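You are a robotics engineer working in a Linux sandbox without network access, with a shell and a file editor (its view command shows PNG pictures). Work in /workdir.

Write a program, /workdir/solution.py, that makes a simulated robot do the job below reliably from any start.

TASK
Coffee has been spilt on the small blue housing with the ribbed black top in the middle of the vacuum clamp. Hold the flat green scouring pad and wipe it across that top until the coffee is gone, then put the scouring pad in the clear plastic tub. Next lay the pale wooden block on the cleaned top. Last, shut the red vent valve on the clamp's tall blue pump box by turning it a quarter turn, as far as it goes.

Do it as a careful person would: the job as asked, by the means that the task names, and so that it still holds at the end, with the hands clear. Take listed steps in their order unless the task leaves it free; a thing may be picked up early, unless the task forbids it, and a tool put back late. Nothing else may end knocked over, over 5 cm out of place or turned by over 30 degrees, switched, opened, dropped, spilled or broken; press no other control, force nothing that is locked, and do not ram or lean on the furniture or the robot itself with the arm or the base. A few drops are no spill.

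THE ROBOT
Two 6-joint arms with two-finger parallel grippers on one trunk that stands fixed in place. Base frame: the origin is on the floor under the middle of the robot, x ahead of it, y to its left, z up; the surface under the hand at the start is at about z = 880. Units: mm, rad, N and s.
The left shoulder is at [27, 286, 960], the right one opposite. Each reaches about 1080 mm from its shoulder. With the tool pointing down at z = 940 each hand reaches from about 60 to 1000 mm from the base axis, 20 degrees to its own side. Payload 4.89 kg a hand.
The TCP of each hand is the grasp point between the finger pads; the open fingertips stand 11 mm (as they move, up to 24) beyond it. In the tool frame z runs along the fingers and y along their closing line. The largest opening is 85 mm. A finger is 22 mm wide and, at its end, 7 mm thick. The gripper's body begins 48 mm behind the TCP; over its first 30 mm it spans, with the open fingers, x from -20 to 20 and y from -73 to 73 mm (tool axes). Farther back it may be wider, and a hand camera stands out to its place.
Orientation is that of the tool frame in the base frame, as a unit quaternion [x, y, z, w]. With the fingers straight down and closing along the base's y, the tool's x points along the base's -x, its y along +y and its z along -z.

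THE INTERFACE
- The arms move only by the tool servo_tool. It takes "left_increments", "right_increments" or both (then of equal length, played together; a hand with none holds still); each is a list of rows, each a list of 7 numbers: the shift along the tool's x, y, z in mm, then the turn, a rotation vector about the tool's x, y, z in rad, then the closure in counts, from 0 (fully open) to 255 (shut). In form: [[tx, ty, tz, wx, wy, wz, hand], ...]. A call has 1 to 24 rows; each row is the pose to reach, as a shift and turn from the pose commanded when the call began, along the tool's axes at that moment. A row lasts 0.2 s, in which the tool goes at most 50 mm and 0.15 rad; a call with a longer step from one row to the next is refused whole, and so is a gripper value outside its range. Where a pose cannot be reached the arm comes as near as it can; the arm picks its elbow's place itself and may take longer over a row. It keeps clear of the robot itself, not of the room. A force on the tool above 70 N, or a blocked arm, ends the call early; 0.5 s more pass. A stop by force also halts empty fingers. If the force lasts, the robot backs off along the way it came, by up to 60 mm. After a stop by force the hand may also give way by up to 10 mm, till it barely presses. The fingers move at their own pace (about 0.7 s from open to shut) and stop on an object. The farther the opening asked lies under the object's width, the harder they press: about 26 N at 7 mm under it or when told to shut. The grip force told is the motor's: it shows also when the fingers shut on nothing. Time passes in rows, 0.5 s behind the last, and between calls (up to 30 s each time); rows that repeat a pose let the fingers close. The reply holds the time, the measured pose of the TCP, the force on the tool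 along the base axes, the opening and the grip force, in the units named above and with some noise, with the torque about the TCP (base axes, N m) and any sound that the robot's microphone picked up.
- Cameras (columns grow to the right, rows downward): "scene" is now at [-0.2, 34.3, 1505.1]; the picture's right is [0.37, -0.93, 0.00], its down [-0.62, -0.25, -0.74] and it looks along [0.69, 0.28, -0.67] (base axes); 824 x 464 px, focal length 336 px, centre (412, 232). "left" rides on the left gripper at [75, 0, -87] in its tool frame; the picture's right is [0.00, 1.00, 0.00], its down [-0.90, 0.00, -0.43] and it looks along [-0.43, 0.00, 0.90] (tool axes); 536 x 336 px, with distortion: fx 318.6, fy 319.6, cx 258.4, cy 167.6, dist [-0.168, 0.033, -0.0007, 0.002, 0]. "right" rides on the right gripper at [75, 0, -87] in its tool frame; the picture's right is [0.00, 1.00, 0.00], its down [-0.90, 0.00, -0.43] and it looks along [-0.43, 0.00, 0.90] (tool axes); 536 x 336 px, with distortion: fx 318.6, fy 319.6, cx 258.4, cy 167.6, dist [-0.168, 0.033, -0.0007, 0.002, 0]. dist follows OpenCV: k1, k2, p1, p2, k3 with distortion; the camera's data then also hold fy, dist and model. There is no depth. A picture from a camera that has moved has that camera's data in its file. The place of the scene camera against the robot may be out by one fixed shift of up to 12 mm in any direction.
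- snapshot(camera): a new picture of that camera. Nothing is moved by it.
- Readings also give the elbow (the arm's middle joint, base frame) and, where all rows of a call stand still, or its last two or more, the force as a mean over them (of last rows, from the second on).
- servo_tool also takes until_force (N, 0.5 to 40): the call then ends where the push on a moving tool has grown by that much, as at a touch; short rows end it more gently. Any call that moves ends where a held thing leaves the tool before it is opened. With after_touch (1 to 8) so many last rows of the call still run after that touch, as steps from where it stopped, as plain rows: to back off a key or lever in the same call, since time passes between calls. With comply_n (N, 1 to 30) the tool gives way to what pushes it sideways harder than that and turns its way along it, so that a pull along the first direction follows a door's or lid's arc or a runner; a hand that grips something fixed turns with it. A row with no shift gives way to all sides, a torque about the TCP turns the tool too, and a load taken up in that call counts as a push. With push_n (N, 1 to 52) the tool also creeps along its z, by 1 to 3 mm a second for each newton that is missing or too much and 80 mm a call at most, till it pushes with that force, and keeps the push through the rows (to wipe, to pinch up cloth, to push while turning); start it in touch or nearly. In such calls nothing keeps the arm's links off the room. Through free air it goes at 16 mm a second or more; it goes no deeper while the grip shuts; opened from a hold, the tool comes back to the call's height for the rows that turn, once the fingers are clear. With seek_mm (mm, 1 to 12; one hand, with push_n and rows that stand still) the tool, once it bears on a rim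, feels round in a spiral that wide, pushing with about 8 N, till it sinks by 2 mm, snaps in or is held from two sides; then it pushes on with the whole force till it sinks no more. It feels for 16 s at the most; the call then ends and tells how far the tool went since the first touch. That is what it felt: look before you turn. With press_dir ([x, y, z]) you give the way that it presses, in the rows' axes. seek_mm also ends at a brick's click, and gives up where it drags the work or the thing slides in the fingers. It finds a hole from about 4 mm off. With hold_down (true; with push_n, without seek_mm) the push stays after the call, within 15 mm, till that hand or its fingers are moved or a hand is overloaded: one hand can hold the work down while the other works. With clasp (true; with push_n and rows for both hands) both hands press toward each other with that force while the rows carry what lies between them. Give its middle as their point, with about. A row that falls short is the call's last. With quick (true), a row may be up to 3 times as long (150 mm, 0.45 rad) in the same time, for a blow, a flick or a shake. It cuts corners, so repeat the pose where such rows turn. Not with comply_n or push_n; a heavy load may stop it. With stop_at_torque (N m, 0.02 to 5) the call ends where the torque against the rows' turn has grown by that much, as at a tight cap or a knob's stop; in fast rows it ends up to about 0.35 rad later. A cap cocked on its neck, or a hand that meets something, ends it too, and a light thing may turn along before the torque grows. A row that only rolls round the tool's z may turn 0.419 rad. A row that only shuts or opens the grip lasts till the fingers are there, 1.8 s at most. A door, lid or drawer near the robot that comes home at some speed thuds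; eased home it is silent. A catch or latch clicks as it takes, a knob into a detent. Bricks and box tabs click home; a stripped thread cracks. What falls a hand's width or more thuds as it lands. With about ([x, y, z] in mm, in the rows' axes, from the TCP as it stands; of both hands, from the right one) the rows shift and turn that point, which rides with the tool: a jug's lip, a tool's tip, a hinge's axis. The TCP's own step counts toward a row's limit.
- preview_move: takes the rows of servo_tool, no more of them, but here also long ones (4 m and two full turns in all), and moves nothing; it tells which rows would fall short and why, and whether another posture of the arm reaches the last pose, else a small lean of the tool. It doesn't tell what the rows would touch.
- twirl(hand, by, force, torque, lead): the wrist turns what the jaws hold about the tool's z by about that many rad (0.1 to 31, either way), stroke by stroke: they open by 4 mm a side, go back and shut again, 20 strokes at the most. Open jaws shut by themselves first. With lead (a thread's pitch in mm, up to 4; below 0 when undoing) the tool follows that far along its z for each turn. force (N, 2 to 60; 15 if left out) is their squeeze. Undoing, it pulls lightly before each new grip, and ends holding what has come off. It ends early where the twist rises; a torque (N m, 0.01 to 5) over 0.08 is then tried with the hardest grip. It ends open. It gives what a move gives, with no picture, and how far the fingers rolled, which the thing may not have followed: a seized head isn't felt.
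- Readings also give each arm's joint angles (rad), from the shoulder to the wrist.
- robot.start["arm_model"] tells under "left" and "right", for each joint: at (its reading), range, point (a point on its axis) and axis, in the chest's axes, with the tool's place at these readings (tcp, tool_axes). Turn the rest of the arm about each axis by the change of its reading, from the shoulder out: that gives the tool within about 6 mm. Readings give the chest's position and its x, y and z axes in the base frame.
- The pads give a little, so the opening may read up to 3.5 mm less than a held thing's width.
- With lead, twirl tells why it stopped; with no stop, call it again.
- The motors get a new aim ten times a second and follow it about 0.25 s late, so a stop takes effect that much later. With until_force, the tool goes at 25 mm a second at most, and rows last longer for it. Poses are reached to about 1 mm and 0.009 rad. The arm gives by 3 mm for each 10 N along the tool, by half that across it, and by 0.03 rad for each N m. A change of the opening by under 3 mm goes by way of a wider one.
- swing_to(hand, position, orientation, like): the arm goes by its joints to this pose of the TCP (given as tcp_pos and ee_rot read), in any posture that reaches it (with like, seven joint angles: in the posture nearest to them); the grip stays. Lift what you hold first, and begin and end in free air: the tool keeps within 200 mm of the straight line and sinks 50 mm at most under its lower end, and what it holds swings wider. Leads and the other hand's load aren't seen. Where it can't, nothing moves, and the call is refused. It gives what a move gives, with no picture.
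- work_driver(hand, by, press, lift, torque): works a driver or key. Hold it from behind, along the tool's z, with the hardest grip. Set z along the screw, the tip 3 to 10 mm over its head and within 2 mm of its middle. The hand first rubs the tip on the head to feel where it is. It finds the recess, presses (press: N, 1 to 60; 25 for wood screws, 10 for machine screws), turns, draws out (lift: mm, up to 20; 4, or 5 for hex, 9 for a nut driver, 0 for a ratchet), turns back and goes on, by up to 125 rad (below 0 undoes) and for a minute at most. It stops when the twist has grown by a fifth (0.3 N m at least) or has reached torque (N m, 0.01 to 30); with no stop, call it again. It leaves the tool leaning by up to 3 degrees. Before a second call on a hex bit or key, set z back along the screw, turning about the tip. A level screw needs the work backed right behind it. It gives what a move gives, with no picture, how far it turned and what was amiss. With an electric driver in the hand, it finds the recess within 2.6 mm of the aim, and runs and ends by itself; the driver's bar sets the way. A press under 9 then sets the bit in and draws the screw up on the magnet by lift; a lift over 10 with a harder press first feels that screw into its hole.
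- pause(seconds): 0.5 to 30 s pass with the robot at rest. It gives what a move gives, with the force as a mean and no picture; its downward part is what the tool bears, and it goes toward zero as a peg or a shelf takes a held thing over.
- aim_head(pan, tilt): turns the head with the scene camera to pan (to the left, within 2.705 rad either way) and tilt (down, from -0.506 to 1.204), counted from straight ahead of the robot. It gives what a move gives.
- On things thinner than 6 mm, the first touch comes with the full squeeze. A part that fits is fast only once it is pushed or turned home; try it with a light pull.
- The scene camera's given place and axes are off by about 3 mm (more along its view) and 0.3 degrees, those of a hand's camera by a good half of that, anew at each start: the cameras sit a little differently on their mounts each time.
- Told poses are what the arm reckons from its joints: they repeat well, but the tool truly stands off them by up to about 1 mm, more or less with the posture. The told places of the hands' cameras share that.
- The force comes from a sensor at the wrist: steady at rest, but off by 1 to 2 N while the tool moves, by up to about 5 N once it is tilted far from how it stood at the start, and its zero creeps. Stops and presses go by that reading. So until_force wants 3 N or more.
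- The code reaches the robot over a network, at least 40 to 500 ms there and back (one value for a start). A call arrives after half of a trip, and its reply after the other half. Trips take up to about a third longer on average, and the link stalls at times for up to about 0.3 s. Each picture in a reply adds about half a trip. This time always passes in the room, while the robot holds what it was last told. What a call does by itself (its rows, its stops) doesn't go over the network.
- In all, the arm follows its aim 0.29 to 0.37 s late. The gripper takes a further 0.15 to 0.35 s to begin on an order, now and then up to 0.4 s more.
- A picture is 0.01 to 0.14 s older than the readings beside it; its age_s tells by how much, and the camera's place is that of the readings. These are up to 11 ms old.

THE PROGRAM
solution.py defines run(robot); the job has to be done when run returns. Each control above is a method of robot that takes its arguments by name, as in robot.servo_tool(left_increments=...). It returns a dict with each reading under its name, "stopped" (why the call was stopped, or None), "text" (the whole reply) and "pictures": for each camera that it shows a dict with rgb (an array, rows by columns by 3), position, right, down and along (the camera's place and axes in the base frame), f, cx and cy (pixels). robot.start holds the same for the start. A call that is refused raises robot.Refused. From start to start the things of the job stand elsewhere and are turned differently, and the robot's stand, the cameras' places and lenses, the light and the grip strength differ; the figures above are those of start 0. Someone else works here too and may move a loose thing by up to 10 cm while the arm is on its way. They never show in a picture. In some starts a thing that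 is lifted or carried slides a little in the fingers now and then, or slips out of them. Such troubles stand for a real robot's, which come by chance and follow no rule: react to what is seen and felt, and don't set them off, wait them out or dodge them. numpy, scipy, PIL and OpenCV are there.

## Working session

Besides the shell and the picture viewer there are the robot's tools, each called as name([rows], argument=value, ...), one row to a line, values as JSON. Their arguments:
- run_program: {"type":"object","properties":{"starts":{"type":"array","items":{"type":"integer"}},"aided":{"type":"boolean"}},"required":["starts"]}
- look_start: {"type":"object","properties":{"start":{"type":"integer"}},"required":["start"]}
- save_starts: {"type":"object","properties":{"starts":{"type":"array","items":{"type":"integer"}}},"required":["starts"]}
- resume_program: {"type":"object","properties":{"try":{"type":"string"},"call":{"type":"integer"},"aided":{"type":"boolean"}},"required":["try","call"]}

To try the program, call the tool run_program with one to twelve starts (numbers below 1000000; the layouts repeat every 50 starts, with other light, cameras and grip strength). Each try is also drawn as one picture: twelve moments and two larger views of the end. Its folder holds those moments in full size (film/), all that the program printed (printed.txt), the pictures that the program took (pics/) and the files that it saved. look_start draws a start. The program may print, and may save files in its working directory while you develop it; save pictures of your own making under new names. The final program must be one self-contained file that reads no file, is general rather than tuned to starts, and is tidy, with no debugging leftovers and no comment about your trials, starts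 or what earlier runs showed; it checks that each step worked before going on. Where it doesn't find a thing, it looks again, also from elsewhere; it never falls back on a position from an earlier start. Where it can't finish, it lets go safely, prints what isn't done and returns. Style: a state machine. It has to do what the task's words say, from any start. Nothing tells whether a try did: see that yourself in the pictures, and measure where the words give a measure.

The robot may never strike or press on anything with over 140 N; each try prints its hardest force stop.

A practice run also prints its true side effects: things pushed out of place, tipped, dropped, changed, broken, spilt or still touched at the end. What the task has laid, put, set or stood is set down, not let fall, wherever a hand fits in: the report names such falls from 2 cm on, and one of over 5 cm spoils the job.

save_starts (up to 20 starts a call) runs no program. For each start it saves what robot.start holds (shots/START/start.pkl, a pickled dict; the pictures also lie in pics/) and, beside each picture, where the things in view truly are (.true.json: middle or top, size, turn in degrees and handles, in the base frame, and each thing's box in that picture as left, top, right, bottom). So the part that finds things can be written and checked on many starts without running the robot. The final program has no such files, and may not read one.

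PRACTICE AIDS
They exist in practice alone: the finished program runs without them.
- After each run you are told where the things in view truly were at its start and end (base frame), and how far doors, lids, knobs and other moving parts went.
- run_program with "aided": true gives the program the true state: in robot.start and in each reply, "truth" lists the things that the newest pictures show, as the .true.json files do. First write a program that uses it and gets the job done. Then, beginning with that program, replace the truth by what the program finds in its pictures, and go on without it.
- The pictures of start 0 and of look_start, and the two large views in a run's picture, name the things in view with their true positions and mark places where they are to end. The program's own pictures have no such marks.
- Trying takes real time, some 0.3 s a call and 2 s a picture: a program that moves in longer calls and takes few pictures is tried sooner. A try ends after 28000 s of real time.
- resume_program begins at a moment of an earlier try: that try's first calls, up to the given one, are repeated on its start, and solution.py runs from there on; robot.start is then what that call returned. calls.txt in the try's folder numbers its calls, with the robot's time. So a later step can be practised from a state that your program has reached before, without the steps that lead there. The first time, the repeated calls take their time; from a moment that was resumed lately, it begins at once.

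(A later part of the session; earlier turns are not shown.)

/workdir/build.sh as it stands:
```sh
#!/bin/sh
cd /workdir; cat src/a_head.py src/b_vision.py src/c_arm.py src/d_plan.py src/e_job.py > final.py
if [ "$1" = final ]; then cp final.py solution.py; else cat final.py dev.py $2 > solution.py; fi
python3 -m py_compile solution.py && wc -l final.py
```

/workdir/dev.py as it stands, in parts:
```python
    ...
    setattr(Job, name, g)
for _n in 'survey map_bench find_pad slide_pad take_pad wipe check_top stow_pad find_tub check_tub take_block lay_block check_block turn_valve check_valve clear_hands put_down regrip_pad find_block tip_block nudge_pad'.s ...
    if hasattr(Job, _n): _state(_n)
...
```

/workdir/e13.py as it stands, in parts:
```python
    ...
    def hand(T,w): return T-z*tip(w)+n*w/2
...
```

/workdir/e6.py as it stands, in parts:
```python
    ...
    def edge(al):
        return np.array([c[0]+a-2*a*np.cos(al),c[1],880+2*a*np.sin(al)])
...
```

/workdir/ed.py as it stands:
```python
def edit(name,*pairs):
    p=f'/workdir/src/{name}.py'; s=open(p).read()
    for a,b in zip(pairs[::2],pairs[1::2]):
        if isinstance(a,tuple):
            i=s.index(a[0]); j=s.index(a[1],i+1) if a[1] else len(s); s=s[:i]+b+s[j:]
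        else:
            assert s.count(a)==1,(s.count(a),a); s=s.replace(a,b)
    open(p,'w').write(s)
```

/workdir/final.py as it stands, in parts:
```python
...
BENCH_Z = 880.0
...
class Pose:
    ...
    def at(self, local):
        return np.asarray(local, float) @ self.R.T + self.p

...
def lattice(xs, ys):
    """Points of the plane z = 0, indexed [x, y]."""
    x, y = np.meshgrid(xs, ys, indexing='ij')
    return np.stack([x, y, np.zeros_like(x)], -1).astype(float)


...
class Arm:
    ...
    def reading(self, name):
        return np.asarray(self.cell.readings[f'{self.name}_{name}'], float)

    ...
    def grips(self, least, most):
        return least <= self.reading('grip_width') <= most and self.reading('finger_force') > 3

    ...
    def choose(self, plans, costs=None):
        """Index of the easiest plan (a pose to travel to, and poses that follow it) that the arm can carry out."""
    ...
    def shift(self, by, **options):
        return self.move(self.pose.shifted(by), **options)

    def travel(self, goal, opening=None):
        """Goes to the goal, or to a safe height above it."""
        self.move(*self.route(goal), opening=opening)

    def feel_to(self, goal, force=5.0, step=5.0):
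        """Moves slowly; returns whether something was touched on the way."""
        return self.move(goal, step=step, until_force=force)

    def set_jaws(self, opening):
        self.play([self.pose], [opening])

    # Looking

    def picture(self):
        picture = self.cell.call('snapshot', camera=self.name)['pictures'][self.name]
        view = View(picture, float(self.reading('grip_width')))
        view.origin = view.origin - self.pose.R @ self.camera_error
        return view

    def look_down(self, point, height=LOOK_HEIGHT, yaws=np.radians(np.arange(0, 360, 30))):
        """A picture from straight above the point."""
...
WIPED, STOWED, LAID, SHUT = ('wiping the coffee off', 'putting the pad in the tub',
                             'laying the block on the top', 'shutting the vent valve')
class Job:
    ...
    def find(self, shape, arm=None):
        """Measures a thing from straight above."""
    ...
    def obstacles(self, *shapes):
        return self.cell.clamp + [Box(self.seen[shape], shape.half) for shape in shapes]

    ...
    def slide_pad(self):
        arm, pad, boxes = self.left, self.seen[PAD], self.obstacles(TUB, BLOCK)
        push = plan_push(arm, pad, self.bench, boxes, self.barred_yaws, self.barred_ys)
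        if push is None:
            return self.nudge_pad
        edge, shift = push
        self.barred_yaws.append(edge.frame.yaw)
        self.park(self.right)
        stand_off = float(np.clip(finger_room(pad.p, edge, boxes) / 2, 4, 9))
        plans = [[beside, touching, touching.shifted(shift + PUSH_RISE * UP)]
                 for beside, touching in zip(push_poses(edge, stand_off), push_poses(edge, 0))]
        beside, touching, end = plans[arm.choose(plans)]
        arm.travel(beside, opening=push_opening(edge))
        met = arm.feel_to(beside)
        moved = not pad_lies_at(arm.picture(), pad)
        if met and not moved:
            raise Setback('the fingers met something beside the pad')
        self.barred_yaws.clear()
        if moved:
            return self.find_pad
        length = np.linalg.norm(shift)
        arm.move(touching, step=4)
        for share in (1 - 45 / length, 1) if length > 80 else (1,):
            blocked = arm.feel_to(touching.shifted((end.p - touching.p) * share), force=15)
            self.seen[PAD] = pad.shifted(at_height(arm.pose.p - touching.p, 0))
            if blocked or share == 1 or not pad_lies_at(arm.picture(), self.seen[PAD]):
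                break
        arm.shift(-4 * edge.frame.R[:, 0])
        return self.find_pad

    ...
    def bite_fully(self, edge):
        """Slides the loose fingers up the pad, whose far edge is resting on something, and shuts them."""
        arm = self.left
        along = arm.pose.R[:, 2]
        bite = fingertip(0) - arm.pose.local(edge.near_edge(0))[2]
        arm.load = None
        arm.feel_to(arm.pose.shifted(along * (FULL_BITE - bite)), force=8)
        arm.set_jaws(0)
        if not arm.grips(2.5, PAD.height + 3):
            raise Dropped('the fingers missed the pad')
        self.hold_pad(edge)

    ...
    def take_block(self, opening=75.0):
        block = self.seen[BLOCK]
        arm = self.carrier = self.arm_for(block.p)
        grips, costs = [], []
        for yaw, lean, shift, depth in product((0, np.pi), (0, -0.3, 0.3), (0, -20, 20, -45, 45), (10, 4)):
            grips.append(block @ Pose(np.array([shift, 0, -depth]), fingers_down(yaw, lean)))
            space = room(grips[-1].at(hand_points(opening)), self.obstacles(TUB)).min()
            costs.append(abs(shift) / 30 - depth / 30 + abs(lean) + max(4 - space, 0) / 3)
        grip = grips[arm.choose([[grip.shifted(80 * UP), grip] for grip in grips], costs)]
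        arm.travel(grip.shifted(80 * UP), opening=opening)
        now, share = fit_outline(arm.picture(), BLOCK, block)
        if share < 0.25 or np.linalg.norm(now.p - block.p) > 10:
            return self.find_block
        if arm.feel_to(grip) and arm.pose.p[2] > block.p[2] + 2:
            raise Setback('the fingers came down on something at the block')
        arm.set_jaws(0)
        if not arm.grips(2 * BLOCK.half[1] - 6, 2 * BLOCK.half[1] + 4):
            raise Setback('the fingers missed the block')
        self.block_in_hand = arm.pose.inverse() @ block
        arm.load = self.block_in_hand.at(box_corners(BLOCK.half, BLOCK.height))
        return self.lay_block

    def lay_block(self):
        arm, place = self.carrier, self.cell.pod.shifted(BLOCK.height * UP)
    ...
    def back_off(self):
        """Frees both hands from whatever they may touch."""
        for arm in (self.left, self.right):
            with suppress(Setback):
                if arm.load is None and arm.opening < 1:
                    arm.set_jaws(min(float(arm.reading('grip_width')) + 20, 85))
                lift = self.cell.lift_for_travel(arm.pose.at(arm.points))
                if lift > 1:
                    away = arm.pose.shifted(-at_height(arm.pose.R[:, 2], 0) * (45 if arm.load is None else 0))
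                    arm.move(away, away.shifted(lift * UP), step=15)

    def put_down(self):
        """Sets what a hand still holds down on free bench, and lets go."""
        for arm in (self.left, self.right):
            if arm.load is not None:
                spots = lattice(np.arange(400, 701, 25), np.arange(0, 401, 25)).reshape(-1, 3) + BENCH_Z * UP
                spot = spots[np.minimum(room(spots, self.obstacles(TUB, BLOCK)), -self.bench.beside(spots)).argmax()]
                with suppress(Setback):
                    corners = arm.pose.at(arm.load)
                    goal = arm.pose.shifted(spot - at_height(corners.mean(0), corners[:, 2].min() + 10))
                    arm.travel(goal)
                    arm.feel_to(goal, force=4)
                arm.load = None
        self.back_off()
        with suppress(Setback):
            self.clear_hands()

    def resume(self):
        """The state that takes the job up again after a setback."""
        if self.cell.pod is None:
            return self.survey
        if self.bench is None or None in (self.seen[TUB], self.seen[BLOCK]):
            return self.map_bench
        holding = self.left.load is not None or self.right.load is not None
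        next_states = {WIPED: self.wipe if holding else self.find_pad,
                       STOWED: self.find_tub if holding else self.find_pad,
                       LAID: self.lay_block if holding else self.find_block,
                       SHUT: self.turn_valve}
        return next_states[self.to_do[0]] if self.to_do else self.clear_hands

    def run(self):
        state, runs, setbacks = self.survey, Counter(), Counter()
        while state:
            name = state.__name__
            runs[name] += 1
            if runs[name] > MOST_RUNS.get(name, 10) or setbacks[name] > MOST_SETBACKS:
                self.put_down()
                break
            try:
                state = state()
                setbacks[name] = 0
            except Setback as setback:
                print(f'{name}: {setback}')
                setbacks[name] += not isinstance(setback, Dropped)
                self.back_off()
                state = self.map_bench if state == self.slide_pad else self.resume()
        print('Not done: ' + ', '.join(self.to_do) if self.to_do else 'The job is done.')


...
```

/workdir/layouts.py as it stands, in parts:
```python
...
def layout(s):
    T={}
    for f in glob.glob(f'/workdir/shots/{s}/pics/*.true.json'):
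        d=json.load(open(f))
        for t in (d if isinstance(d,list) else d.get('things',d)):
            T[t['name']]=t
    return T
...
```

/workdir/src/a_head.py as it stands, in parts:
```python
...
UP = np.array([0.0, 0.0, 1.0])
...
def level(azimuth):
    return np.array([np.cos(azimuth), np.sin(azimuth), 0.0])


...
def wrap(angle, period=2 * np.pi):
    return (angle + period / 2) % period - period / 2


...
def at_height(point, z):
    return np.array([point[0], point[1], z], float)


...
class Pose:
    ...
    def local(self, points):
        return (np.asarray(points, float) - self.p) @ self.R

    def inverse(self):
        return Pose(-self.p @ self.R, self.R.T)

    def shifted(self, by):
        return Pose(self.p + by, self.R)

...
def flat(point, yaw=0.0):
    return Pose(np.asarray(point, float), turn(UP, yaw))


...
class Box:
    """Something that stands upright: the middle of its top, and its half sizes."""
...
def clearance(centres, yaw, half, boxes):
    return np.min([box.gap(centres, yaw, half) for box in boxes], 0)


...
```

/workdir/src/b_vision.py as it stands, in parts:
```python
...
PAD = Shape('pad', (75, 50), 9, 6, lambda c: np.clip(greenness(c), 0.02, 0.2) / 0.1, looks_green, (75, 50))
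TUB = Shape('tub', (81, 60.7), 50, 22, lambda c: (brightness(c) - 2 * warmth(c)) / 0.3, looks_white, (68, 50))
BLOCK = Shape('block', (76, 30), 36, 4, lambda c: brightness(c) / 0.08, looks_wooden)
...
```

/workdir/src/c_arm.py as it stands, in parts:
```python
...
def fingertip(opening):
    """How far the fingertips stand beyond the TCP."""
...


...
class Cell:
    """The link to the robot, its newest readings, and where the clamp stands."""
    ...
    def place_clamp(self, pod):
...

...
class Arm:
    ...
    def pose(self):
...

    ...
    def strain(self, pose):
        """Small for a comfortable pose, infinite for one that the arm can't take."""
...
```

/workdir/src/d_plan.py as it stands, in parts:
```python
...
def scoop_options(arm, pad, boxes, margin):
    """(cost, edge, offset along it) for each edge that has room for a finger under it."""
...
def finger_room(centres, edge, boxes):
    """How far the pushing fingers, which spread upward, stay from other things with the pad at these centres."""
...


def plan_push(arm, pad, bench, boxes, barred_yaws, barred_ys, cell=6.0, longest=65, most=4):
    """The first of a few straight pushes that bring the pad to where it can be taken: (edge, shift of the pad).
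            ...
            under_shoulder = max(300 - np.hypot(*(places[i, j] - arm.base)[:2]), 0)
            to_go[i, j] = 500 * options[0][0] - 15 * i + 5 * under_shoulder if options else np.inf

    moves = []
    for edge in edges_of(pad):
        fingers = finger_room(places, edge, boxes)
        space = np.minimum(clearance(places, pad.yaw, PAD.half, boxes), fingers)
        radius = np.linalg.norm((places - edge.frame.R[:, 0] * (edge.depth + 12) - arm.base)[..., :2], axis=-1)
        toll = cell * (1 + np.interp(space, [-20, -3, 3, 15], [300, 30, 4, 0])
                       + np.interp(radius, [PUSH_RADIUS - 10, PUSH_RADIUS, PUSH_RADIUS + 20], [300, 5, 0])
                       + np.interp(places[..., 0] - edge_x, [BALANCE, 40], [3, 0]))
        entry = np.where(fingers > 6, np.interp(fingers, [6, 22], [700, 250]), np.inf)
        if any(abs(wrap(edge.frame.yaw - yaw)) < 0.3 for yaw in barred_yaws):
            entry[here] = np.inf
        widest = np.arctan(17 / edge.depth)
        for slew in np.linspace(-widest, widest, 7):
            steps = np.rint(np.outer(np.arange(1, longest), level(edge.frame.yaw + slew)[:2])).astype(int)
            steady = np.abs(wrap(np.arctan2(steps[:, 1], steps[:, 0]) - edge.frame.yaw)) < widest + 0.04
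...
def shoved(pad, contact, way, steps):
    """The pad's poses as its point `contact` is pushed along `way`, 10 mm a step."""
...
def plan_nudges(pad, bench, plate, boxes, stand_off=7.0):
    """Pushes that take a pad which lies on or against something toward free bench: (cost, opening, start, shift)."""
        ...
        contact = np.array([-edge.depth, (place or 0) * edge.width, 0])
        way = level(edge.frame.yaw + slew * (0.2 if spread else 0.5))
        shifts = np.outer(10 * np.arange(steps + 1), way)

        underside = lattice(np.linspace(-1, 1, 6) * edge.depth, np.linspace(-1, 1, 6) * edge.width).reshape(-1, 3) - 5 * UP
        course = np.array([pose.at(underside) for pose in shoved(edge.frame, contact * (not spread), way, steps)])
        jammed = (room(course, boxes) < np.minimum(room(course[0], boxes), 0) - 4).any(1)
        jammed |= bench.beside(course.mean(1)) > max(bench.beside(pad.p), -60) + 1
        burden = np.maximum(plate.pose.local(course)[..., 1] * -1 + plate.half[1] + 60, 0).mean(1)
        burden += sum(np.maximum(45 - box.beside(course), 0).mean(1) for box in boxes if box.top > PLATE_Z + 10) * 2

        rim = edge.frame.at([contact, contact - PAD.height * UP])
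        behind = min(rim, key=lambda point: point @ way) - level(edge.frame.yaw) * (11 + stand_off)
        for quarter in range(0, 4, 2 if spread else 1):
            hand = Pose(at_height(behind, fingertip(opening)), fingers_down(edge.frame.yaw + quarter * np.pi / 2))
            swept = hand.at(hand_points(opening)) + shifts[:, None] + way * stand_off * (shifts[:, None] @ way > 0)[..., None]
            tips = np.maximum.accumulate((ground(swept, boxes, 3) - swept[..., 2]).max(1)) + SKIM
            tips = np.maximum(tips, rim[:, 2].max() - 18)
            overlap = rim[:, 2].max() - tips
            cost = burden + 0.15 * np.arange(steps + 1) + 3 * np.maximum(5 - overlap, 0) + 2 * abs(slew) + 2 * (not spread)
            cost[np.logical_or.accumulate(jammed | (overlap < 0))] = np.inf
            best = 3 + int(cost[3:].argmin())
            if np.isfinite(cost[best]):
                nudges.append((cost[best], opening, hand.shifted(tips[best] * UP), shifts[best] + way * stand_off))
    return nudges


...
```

```bash
cd /workdir && python3 - <<'E'
from ed import edit
edit('b_vision',"((0, 4), (4, 0))","((0.3, 5), (5, 0.3))","product((-0.6, 0.01, 0.6), (-0.6, 0.01, 0.6), (0.01, 1.4))","product((-0.5, 0.5), (-0.5, 0.5), (0.01, 1.4))")
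E
./build.sh dev; cat > tp.py <<'E'
import time,sys,pickle,os
os.environ['OMP_NUM_THREADS']='1'; os.environ['OPENBLAS_NUM_THREADS']='1'
exec(''.join(open(f'src/{n}.py').read() for n in ('a_head','b_vision','c_arm','d_plan')))
from layouts import layout
class R: start=pickle.load(open('shots/0/start.pkl','rb'))
def world(s):
    T=layout(s%50)
    if 'vacuum clamp pod' in T: pod=np.array(T['vacuum clamp pod']['top'][:2])
    else: pod=np.array(T['vacuum clamp switch']['centre'][:2])+[175,-80]
    cell=Cell(R); cell.place_clamp(flat(at_height(pod,965))); arm=Arm(cell,'left'); xe=pod[0]-228
    g=lambda n,sh: flat(at_height(T[n]['centre'],sh.top),np.radians(T[n]['yaw']))
    pad=g('scouring pad',PAD); boxes=cell.clamp+[Box(g('plastic drip tub',TUB),TUB.half),Box(g('pine offcut',BLOCK),BLOCK.half)]
    return cell,arm,xe,pad,boxes,Box(flat([xe+500,0,880]),(500,1500))
def one(s):
    cell,arm,xe,pad,boxes,bench=world(s)
    rng=np.random.default_rng(s)
    while s>=50:
        q=flat(pad.p+level(rng.uniform(0,7))*rng.uniform(40,100),pad.yaw+rng.uniform(-.3,.3)) if s<100 else flat([cell.pod.p[0]+rng.uniform(-120,60),cell.pod.p[1]+rng.uniform(180,420),889],rng.uniform(0,3.14))
        if clearance(q.p,q.yaw,PAD.half,boxes)>(10 if s<100 else 0) and q.p[0]>xe+50: pad=q; break
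    line=f'{s} xe{xe:.0f} pad {pad.p[:2].round()} {np.degrees(wrap(pad.yaw,np.pi)):.0f}: '; t0=time.time()
    for k in range(7):
        o=scoop_options(arm,pad,[bench]+boxes,4)
        if o: line+=f" GRASP c{o[0][0]:.1f} d{o[0][1].depth} phi{np.degrees(o[0][1].frame.yaw):.0f} off{o[0][2]:.0f} at {pad.p[0]-xe:.0f},{pad.p[1]:.0f}"; break
        r=plan_push(arm,pad,bench,boxes,[],[])
        if r is None: line+='FAIL'; break
        e,sh=r[:2]; rm=finger_room(pad.p,e,boxes)
        mc=min(min(clearance(pad.p+sh*t,pad.yaw,PAD.half,boxes),finger_room(pad.p+sh*t,e,boxes)) for t in np.linspace(0,1,30))
        line+=f' [{sh[0]:.0f},{sh[1]:.0f}'+(f' c{mc:.0f}]' if mc<5 else ']'); pad=pad.shifted(sh)
    return line+f' {time.time()-t0:.0f}s'
if __name__=='__main__':
    from multiprocessing import Pool
    a,b=map(int,sys.argv[1:3])
    for l in Pool().map(one,range(a,b)): print(l)
E
nproc; python3 tp.py 0 40
```

```text
1403 final.py
2
0 xe280 pad [460. 170.] -9:  [-166,24] GRASP c0.7 d50 phi81 off27 at 14,194 3s
1 xe330 pad [389. 108.] 4:  [-27,-6] GRASP c0.1 d75 phi4 off0 at 32,102 3s
2 xe280 pad [542. 144.] -77:  [-248,-30] GRASP c0.3 d50 phi13 off0 at 14,114 3s
3 xe330 pad [398. 178.] 24:  [-36,-12] GRASP c0.0 d75 phi24 off0 at 32,166 3s
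4 xe280 pad [320. 163.] -90:  [-20,-72] GRASP c0.2 d50 phi-0 off0 at 20,91 3s
5 xe280 pad [432.  87.] -77:  [-138,-18] GRASP c0.4 d50 phi13 off0 at 14,69 3s
6 xe230 pad [318. 317.] -63:  [28,-54] [-102,-54] GRASP c0.4 d50 phi27 off0 at 14,209 6s
7 xe230 pad [353.  15.] 39:  [-97,114] GRASP c0.5 d75 phi39 off0 at 26,129 3s
8 xe330 pad [394. 156.] 57:  [-50,30] GRASP c0.1 d75 phi57 off0 at 14,186 3s
9 xe280 pad [419. 343.] 83:  [-119,-330] GRASP c0.3 d50 phi-7 off0 at 20,13 3s
10 xe330 pad [412. 103.] -61:  [-68,-18] GRASP c0.1 d50 phi29 off0 at 14,85 3s
11 xe280 pad [346. 114.] -35:  [-52,42] GRASP c0.5 d50 phi55 off15 at 14,156 3s
12 xe230 pad [391. 111.] 77:  [-111,12] [-36,-72] GRASP c0.4 d50 phi-13 off0 at 14,51 6s
13 xe230 pad [353. 120.] -28:  [-109,54] GRASP c0.6 d50 phi62 off18 at 14,174 3s
14 xe230 pad [360. 191.] 74:  [-116,18] GRASP c0.6 d75 phi74 off15 at 14,209 3s
15 xe330 pad [393. 240.] -26:  [-49,24] GRASP c0.5 d50 phi64 off18 at 14,264 3s
16 xe330 pad [396.  33.] -87:  [-46,0] GRASP c0.1 d50 phi3 off0 at 20,33 3s
17 xe230 pad [270.  92.] -90:  [-20,6] GRASP c0.5 d50 phi-0 off0 at 20,98 3s
18 xe280 pad [475.  64.] -2:  [-163,6] GRASP c0.3 d75 phi-2 off0 at 32,70 3s
19 xe330 pad [399. 164.] 34:  [-43,-24] GRASP c0.1 d75 phi34 off0 at 26,140 3s
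20 xe230 pad [292. 253.] -54:  [-48,-36] GRASP c0.4 d50 phi36 off3 at 14,217 3s
21 xe330 pad [580.  71.] -90:  [-230,0] GRASP c0.1 d50 phi-0 off0 at 20,71 3s
22 xe230 pad [439. 262.] -76:  [-195,-96] GRASP c0.4 d50 phi14 off0 at 14,166 3s
23 xe230 pad [347. 408.] -84:  [-25,-6] [-42,-348] [-30,78] GRASP c0.4 d50 phi6 off0 at 20,132 8s
24 xe230 pad [337. 377.] -71:  [45,-144] [-138,-48] GRASP c0.4 d50 phi19 off0 at 14,185 6s
25 xe330 pad [418. 172.] 54:  [-74,54] GRASP c0.0 d75 phi54 off0 at 14,226 3s
26 xe280 pad [340. 439.] -82:  [20,-300] [-66,-12] GRASP c0.2 d50 phi8 off0 at 14,127 5s
27 xe330 pad [619.  58.] 85:  [-275,24] GRASP c0.3 d50 phi-5 off0 at 14,82 3s
28 xe230 pad [339. 202.] -44:  [-95,-48] GRASP c0.5 d50 phi46 off9 at 14,154 3s
29 xe280 pad [345.  12.] -2:  [-33,6] GRASP c0.6 d75 phi-2 off0 at 32,18 3s
30 xe230 pad [402. 273.] -4:  [-38,-186] [-102,6] GRASP c0.4 d75 phi-4 off0 at 32,93 6s
31 xe280 pad [446. 203.] 64:  [-152,36] GRASP c0.2 d75 phi64 off6 at 14,239 3s
32 xe280 pad [342.  -1.] 51:  [-48,-36] GRASP c0.7 d50 phi-39 off-6 at 14,-37 2s
33 xe330 pad [435.  53.] 48:  [-91,-96] GRASP c0.7 d50 phi-42 off-9 at 14,-43 3s
34 xe330 pad [451. 237.] 14:  [-89,-48] GRASP c0.5 d75 phi14 off0 at 32,189 3s
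35 xe280 pad [394. 107.] 41:  [-88,84] GRASP c0.1 d75 phi41 off0 at 26,191 3s
36 xe230 pad [409. 416.] 4:  [-75,-18] [-72,-264] GRASP c0.4 d75 phi4 off0 at 32,134 5s
37 xe230 pad [349.  80.] 61:  [-99,108] GRASP c0.5 d75 phi61 off9 at 20,188 3s
38 xe280 pad [416.  95.] 18:  [-104,-36] GRASP c0.4 d75 phi18 off0 at 32,59 3s
39 xe280 pad [370.  52.] 50:  [-70,120] GRASP c0.2 d75 phi50 off0 at 20,172 3s
```

```bash
cd /workdir && (python3 tp.py 50 90; python3 tp.py 100 140) > tp.out; grep -E "FAIL| c-?[0-9]+\]|\] .*\] .*\] " tp.out; grep -c GRASP tp.out
```

```text
51 xe330 pad [445. 126.] -4:  [-17,-84] [-66,6] GRASP c0.1 d75 phi-4 off0 at 32,48 5s
61 xe280 pad [362.  50.] -18:  [-26,6] [-24,-48] GRASP c0.3 d75 phi-18 off0 at 32,8 5s
63 xe230 pad [282.  50.] -38:  [40,54] [-78,60] GRASP c0.5 d50 phi52 off12 at 14,164 6s
67 xe230 pad [289.  35.] 86:  [-21,108] [-18,-54] GRASP c0.4 d50 phi-4 off0 at 20,89 5s
73 xe230 pad [292. 390.] 88:  [12,-78] [-54,-204] GRASP c0.4 d50 phi-2 off0 at 20,108 6s
76 xe280 pad [420. 380.] -76:  [18,-192] [-144,-36] GRASP c0.2 d50 phi14 off0 at 14,152 6s
83 xe330 pad [409.  87.] 52:  [-47,18 c-5] GRASP c1.0 d75 phi52 off18 at 32,105 3s
86 xe230 pad [389. 370.] 8:  [-73,-18] [-18,-192] [-36,-6] GRASP c0.4 d75 phi8 off0 at 32,154 9s
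87 xe230 pad [285.  65.] 50:  [37,54] [-72,60] GRASP c0.2 d75 phi50 off0 at 20,179 6s
100 xe280 pad [538. 163.] 52:  [-58,-78] [-186,144] GRASP c0.1 d75 phi52 off0 at 14,229 6s
104 xe280 pad [541.  17.] 45:  [-13,24 c-6] [-24,24 c-31] [-120,120 c-79] [78,126 c-4] [-162,-102] GRASP c0.1 d75 phi45 off0 at 20,209 14s
105 xe280 pad [479. 115.] 37:  [13,-36] [-186,126 c4] GRASP c0.1 d75 phi37 off0 at 26,205 6s
106 xe230 pad [348. 173.] 12:  [-14,24] [-72,-30] GRASP c0.4 d75 phi12 off0 at 32,167 6s
107 xe230 pad [455.  85.] -90:  [-49,-18 c2] [-156,36] GRASP c0.4 d50 phi0 off0 at 20,103 5s
108 xe330 pad [464.  75.] 64:  [36,-6 c-34] [36,-12 c-72] [-60,30 c-72] [12,60 c-5] [-36,-42] [18,90] [-126,60] 21s
109 xe280 pad [415.  91.] -82:  [-37,90] [-84,-42] GRASP c0.3 d50 phi8 off0 at 14,139 5s
110 xe330 pad [605. 143.] -52:  [-123,-42] [-138,108] GRASP c0.2 d50 phi38 off6 at 14,209 6s
113 xe230 pad [351.   6.] 26:  [-29,-6 c2] [-54,-12 c-3] [72,60 c3] [-78,156] GRASP c0.5 d75 phi26 off0 at 32,204 11s
114 xe230 pad [469.  54.] 78:  [-27,18 c0] [-198,0] GRASP c0.5 d50 phi-12 off0 at 14,72 6s
116 xe330 pad [488. 197.] -65:  [-144,-30 c0] GRASP c0.1 d50 phi25 off0 at 14,167 3s
117 xe230 pad [496. -42.] -71:  [-210,0 c-11] [18,12 c1] [-54,0] [60,30] [-66,186] GRASP c0.4 d50 phi19 off0 at 14,186 11s
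120 xe230 pad [400.  67.] -79:  [-156,24] [0,54] GRASP c0.5 d50 phi11 off0 at 14,145 5s
122 xe230 pad [487.  62.] 68:  [-243,126 c4] GRASP c0.6 d75 phi68 off9 at 14,188 3s
123 xe230 pad [371.  12.] -34:  [-85,-60 c-51] [-6,-6 c-57] GRASP c1.1 d75 phi-34 off-30 at 50,-54 5s
124 xe230 pad [479. 209.] -6:  [-61,-126 c2] [-156,6] GRASP c0.4 d75 phi-6 off0 at 32,89 6s
126 xe280 pad [389. 246.] 12:  [13,-72] [-90,-18] GRASP c0.3 d75 phi12 off0 at 32,156 6s
128 xe230 pad [383. 255.] 8:  [-25,48] [18,-132] [-114,-18] GRASP c0.4 d75 phi8 off0 at 32,153 8s
133 xe330 pad [614.  43.] 65:  [-54,-66] [-216,24] GRASP c0.3 d50 phi-25 off0 at 14,1 5s
134 xe330 pad [500. 115.] 64:  [18,90] [-174,84] GRASP c0.2 d75 phi64 off6 at 14,289 6s
136 xe230 pad [362.  90.] -74:  [-46,102] [-72,-18] GRASP c0.4 d50 phi16 off0 at 14,174 5s
137 xe230 pad [451.  82.] 86:  [-15,66] [-192,-48] GRASP c0.5 d50 phi-4 off0 at 14,100 5s
79
```

```bash
cd /workdir && python3 - <<'E'
from ed import edit
edit('d_plan',"np.interp(space, [-20, -3, 3, 15], [300, 30, 4, 0])","np.interp(space, [-7, -3, 3, 15], [80, 30, 4, 0], left=np.inf)",
"[300, 5, 0])","[300, 5, 0], left=np.inf)",
"np.maximum(plate.pose.local(course)[..., 1] * -1 + plate.half[1] + 60, 0).mean(1)","(np.maximum(plate.half[1] + 60 - plate.pose.local(course)[..., 1], 0) + 0.05 * course[..., 0]).mean(1)",
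"nudges.append((cost[best], opening, hand.shifted(tips[best] * UP), shifts[best] + way * stand_off))","nudges.append((cost[best], opening, hand.shifted(tips[best] * UP), shifts[best] + way * stand_off))")
s=open('tp.py').read()
s=s.replace("exec(''.join(open(f'src/{n}.py').read() for n in ('a_head','b_vision','c_arm','d_plan')))","exec(''.join(open(f'src/{n}.py').read() for n in ('a_head','b_vision','c_arm','d_plan')).replace('shifts[best] + way * stand_off))','shifts[best] + way * stand_off, shoved(edge.frame, contact * (not spread), way, steps)[best]@edge.frame.inverse()@pad))'))")
s=s.replace("if r is None: line+='FAIL'; break","""if r is None:
            n=[n for n in plan_nudges(pad,bench,boxes[0],boxes) if np.isfinite(arm.strain(n[2]))]
            if not n: line+='FAIL'; break
            n=min(n,key=lambda n:n[0]); line+=f' N(w{n[1]:.0f} {n[3][:2].round()} z{n[2].p[2]-fingertip(n[1]):.0f})'; pad=n[4]; continue""").replace('range(7)','range(10)')
s=s.replace("a,b=map(int,sys.argv[1:3])","A=list(map(int,sys.argv[1:]))").replace("range(a,b))","range(*A) if len(A)==2 else A)")
open('tp.py','w').write(s)
E
python3 tp.py 83 104 108 113 117 123; python3 tp.py 140 200 > tp.out; grep -E "FAIL|N\(| c-[0-9]+\]" tp.out; grep -c GRASP tp.out
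```

```text
83 xe330 pad [409.  87.] 52:  [-47,18 c-5] GRASP c1.0 d75 phi52 off18 at 32,105 3s
104 xe280 pad [541.  17.] 45:  N(w0 [ 26. -26.] z882) N(w78 [ 26. -26.] z882) N(w78 [-26.  26.] z882) N(w78 [ 26. -26.] z882) N(w78 [-26.  26.] z882) N(w78 [ 26. -26.] z882) N(w78 [-26.  26.] z882) N(w78 [ 26. -26.] z882) N(w78 [-26.  26.] z882) N(w78 [ 26. -26.] z882) 26s
108 xe330 pad [464.  75.] 64:  N(w0 [33. 69.] z882) [-37,-42 c0] [24,108] [-138,66] GRASP c0.2 d75 phi64 off6 at 14,270 11s
113 xe230 pad [351.   6.] 26:  [-29,-6 c2] [-54,-12 c-3] [72,60 c3] [-78,156] GRASP c0.5 d75 phi26 off0 at 32,204 10s
117 xe230 pad [496. -42.] -71:  [-78,-6 c-5] [-108,0 c-6] [18,12 c-5] [-78,0] [60,36] [-66,186] GRASP c0.4 d50 phi19 off0 at 14,186 13s
123 xe230 pad [371.  12.] -34:  N(w0 [-64.  43.] z882) [-50,12] GRASP c0.4 d75 phi-15 off0 at 32,37 5s
0multiprocessing.pool.RemoteTraceback: 
"""
Traceback (most recent call last):
  File "/workdir/tp.py", line 15, in one
    cell,arm,xe,pad,boxes,bench=world(s)
                                ~~~~~^^^
  File "/workdir/tp.py", line 9, in world
    else: pod=np.array(T['vacuum clamp switch']['centre'][:2])+[175,-80]
                       ~^^^^^^^^^^^^^^^^^^^^^^^
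KeyError: 'vacuum clamp switch'
"""

The above exception was the direct cause of the following exception:

Traceback (most recent call last):
  File "/workdir/tp.py", line 36, in <module>
    for l in Pool().map(one,range(*A) if len(A)==2 else A): print(l)
             ~~~~~~~~~~^^^^^^^^^^^^^^^^^^^^^^^^^^^^^^^^^^^
KeyError: 'vacuum clamp switch'
```

```bash
cd /workdir && python3 - <<'E'
from ed import edit
edit('e_job','''        if push is None:
            return self.nudge_pad
''','''        if push is None:
            block_in_way = plan_push(arm, pad, self.bench, self.obstacles(TUB), self.barred_yaws, self.barred_ys)
            return self.find_block if block_in_way else self.nudge_pad
''',
'''        return self.lay_block

    def lay_block(''','''        return self.set_block_aside if STOWED in self.to_do else self.lay_block

    def set_block_aside(self):
        self.set_down(self.carrier, self.obstacles(TUB, BLOCK, PAD))
        self.seen[BLOCK] = flat(at_height(self.carrier.pose.p, BLOCK.top))
        self.find(BLOCK)
        return self.find_pad

    def set_down(self, arm, boxes):
        """Sets what the hand holds down on the emptiest part of the bench beside the clamp."""
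        spots = self.cell.pod.at(lattice(np.arange(-50, 301, 25), np.arange(220, 341, 20)).reshape(-1, 3))
        spot = spots[clearance(spots, 0.0, (0, 0), boxes).argmax()]
        corners = arm.pose.at(arm.load)
        foot = arm.pose.inverse() @ flat(at_height(corners.mean(0), corners[:, 2].min()))
        goals = [flat(at_height(spot, BENCH_Z), yaw) @ foot.inverse() for yaw in np.radians(np.arange(0, 360, 30))]
        goal = goals[arm.choose([[goal] for goal in goals])]
        arm.travel(goal)
        arm.feel_to(goal.shifted(-10 * UP), step=3)
        arm.load = None
        arm.set_jaws(85)

    def lay_block(''',
('    def put_down(','        self.back_off()\n        with'),'''    def give_up(self):
        for arm in (self.left, self.right):
            if arm.load is not None:
                with suppress(Setback):
                    self.set_down(arm, self.obstacles(TUB, BLOCK))
                arm.load = None
''',
"                self.put_down()\n","                self.give_up()\n",
('        holding = self.left.load','        return next_states'),'''        if self.carrier and self.carrier.load is not None:
            return self.set_block_aside if STOWED in self.to_do else self.lay_block
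        self.carrier, has_pad = None, self.left.load is not None
        next_states = {WIPED: self.wipe if has_pad else self.find_pad, STOWED: self.find_tub if has_pad else self.find_pad,
                       LAID: self.find_block, SHUT: self.turn_valve}
''',
'''        self.seen[BLOCK] = flat(at_height(self.carrier.pose.p, BLOCK.top))
''','''        self.seen[BLOCK], self.carrier = flat(at_height(self.carrier.pose.p, BLOCK.top)), None
''',
'''        arm.load = None
        arm.set_jaws(85)

    def lay_block(''','''        arm.let_go()

    def lay_block(''',
'''        arm.load = None
        arm.set_jaws(85)
        arm.shift(55''','''        arm.let_go()
        arm.shift(55''',
"arm.set_jaws(min(float(arm.reading('grip_width')) + 20, 85))","arm.let_go()",
"if arm.load is None and arm.opening < 1:","if arm.load is None and arm.grips(2, 85):")
edit('c_arm','''    # Looking
''','''    def let_go(self):
        self.load = None
        self.set_jaws(min(float(self.reading('grip_width')) + 22, 85))

    # Looking
''')
E
sed -i 's/put_down regrip_pad/give_up set_block_aside regrip_pad/' dev.py; ./build.sh dev; python3 -m pyflakes final.py
```

```text
1419 final.py
python3.13: No module named pyflakes
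```

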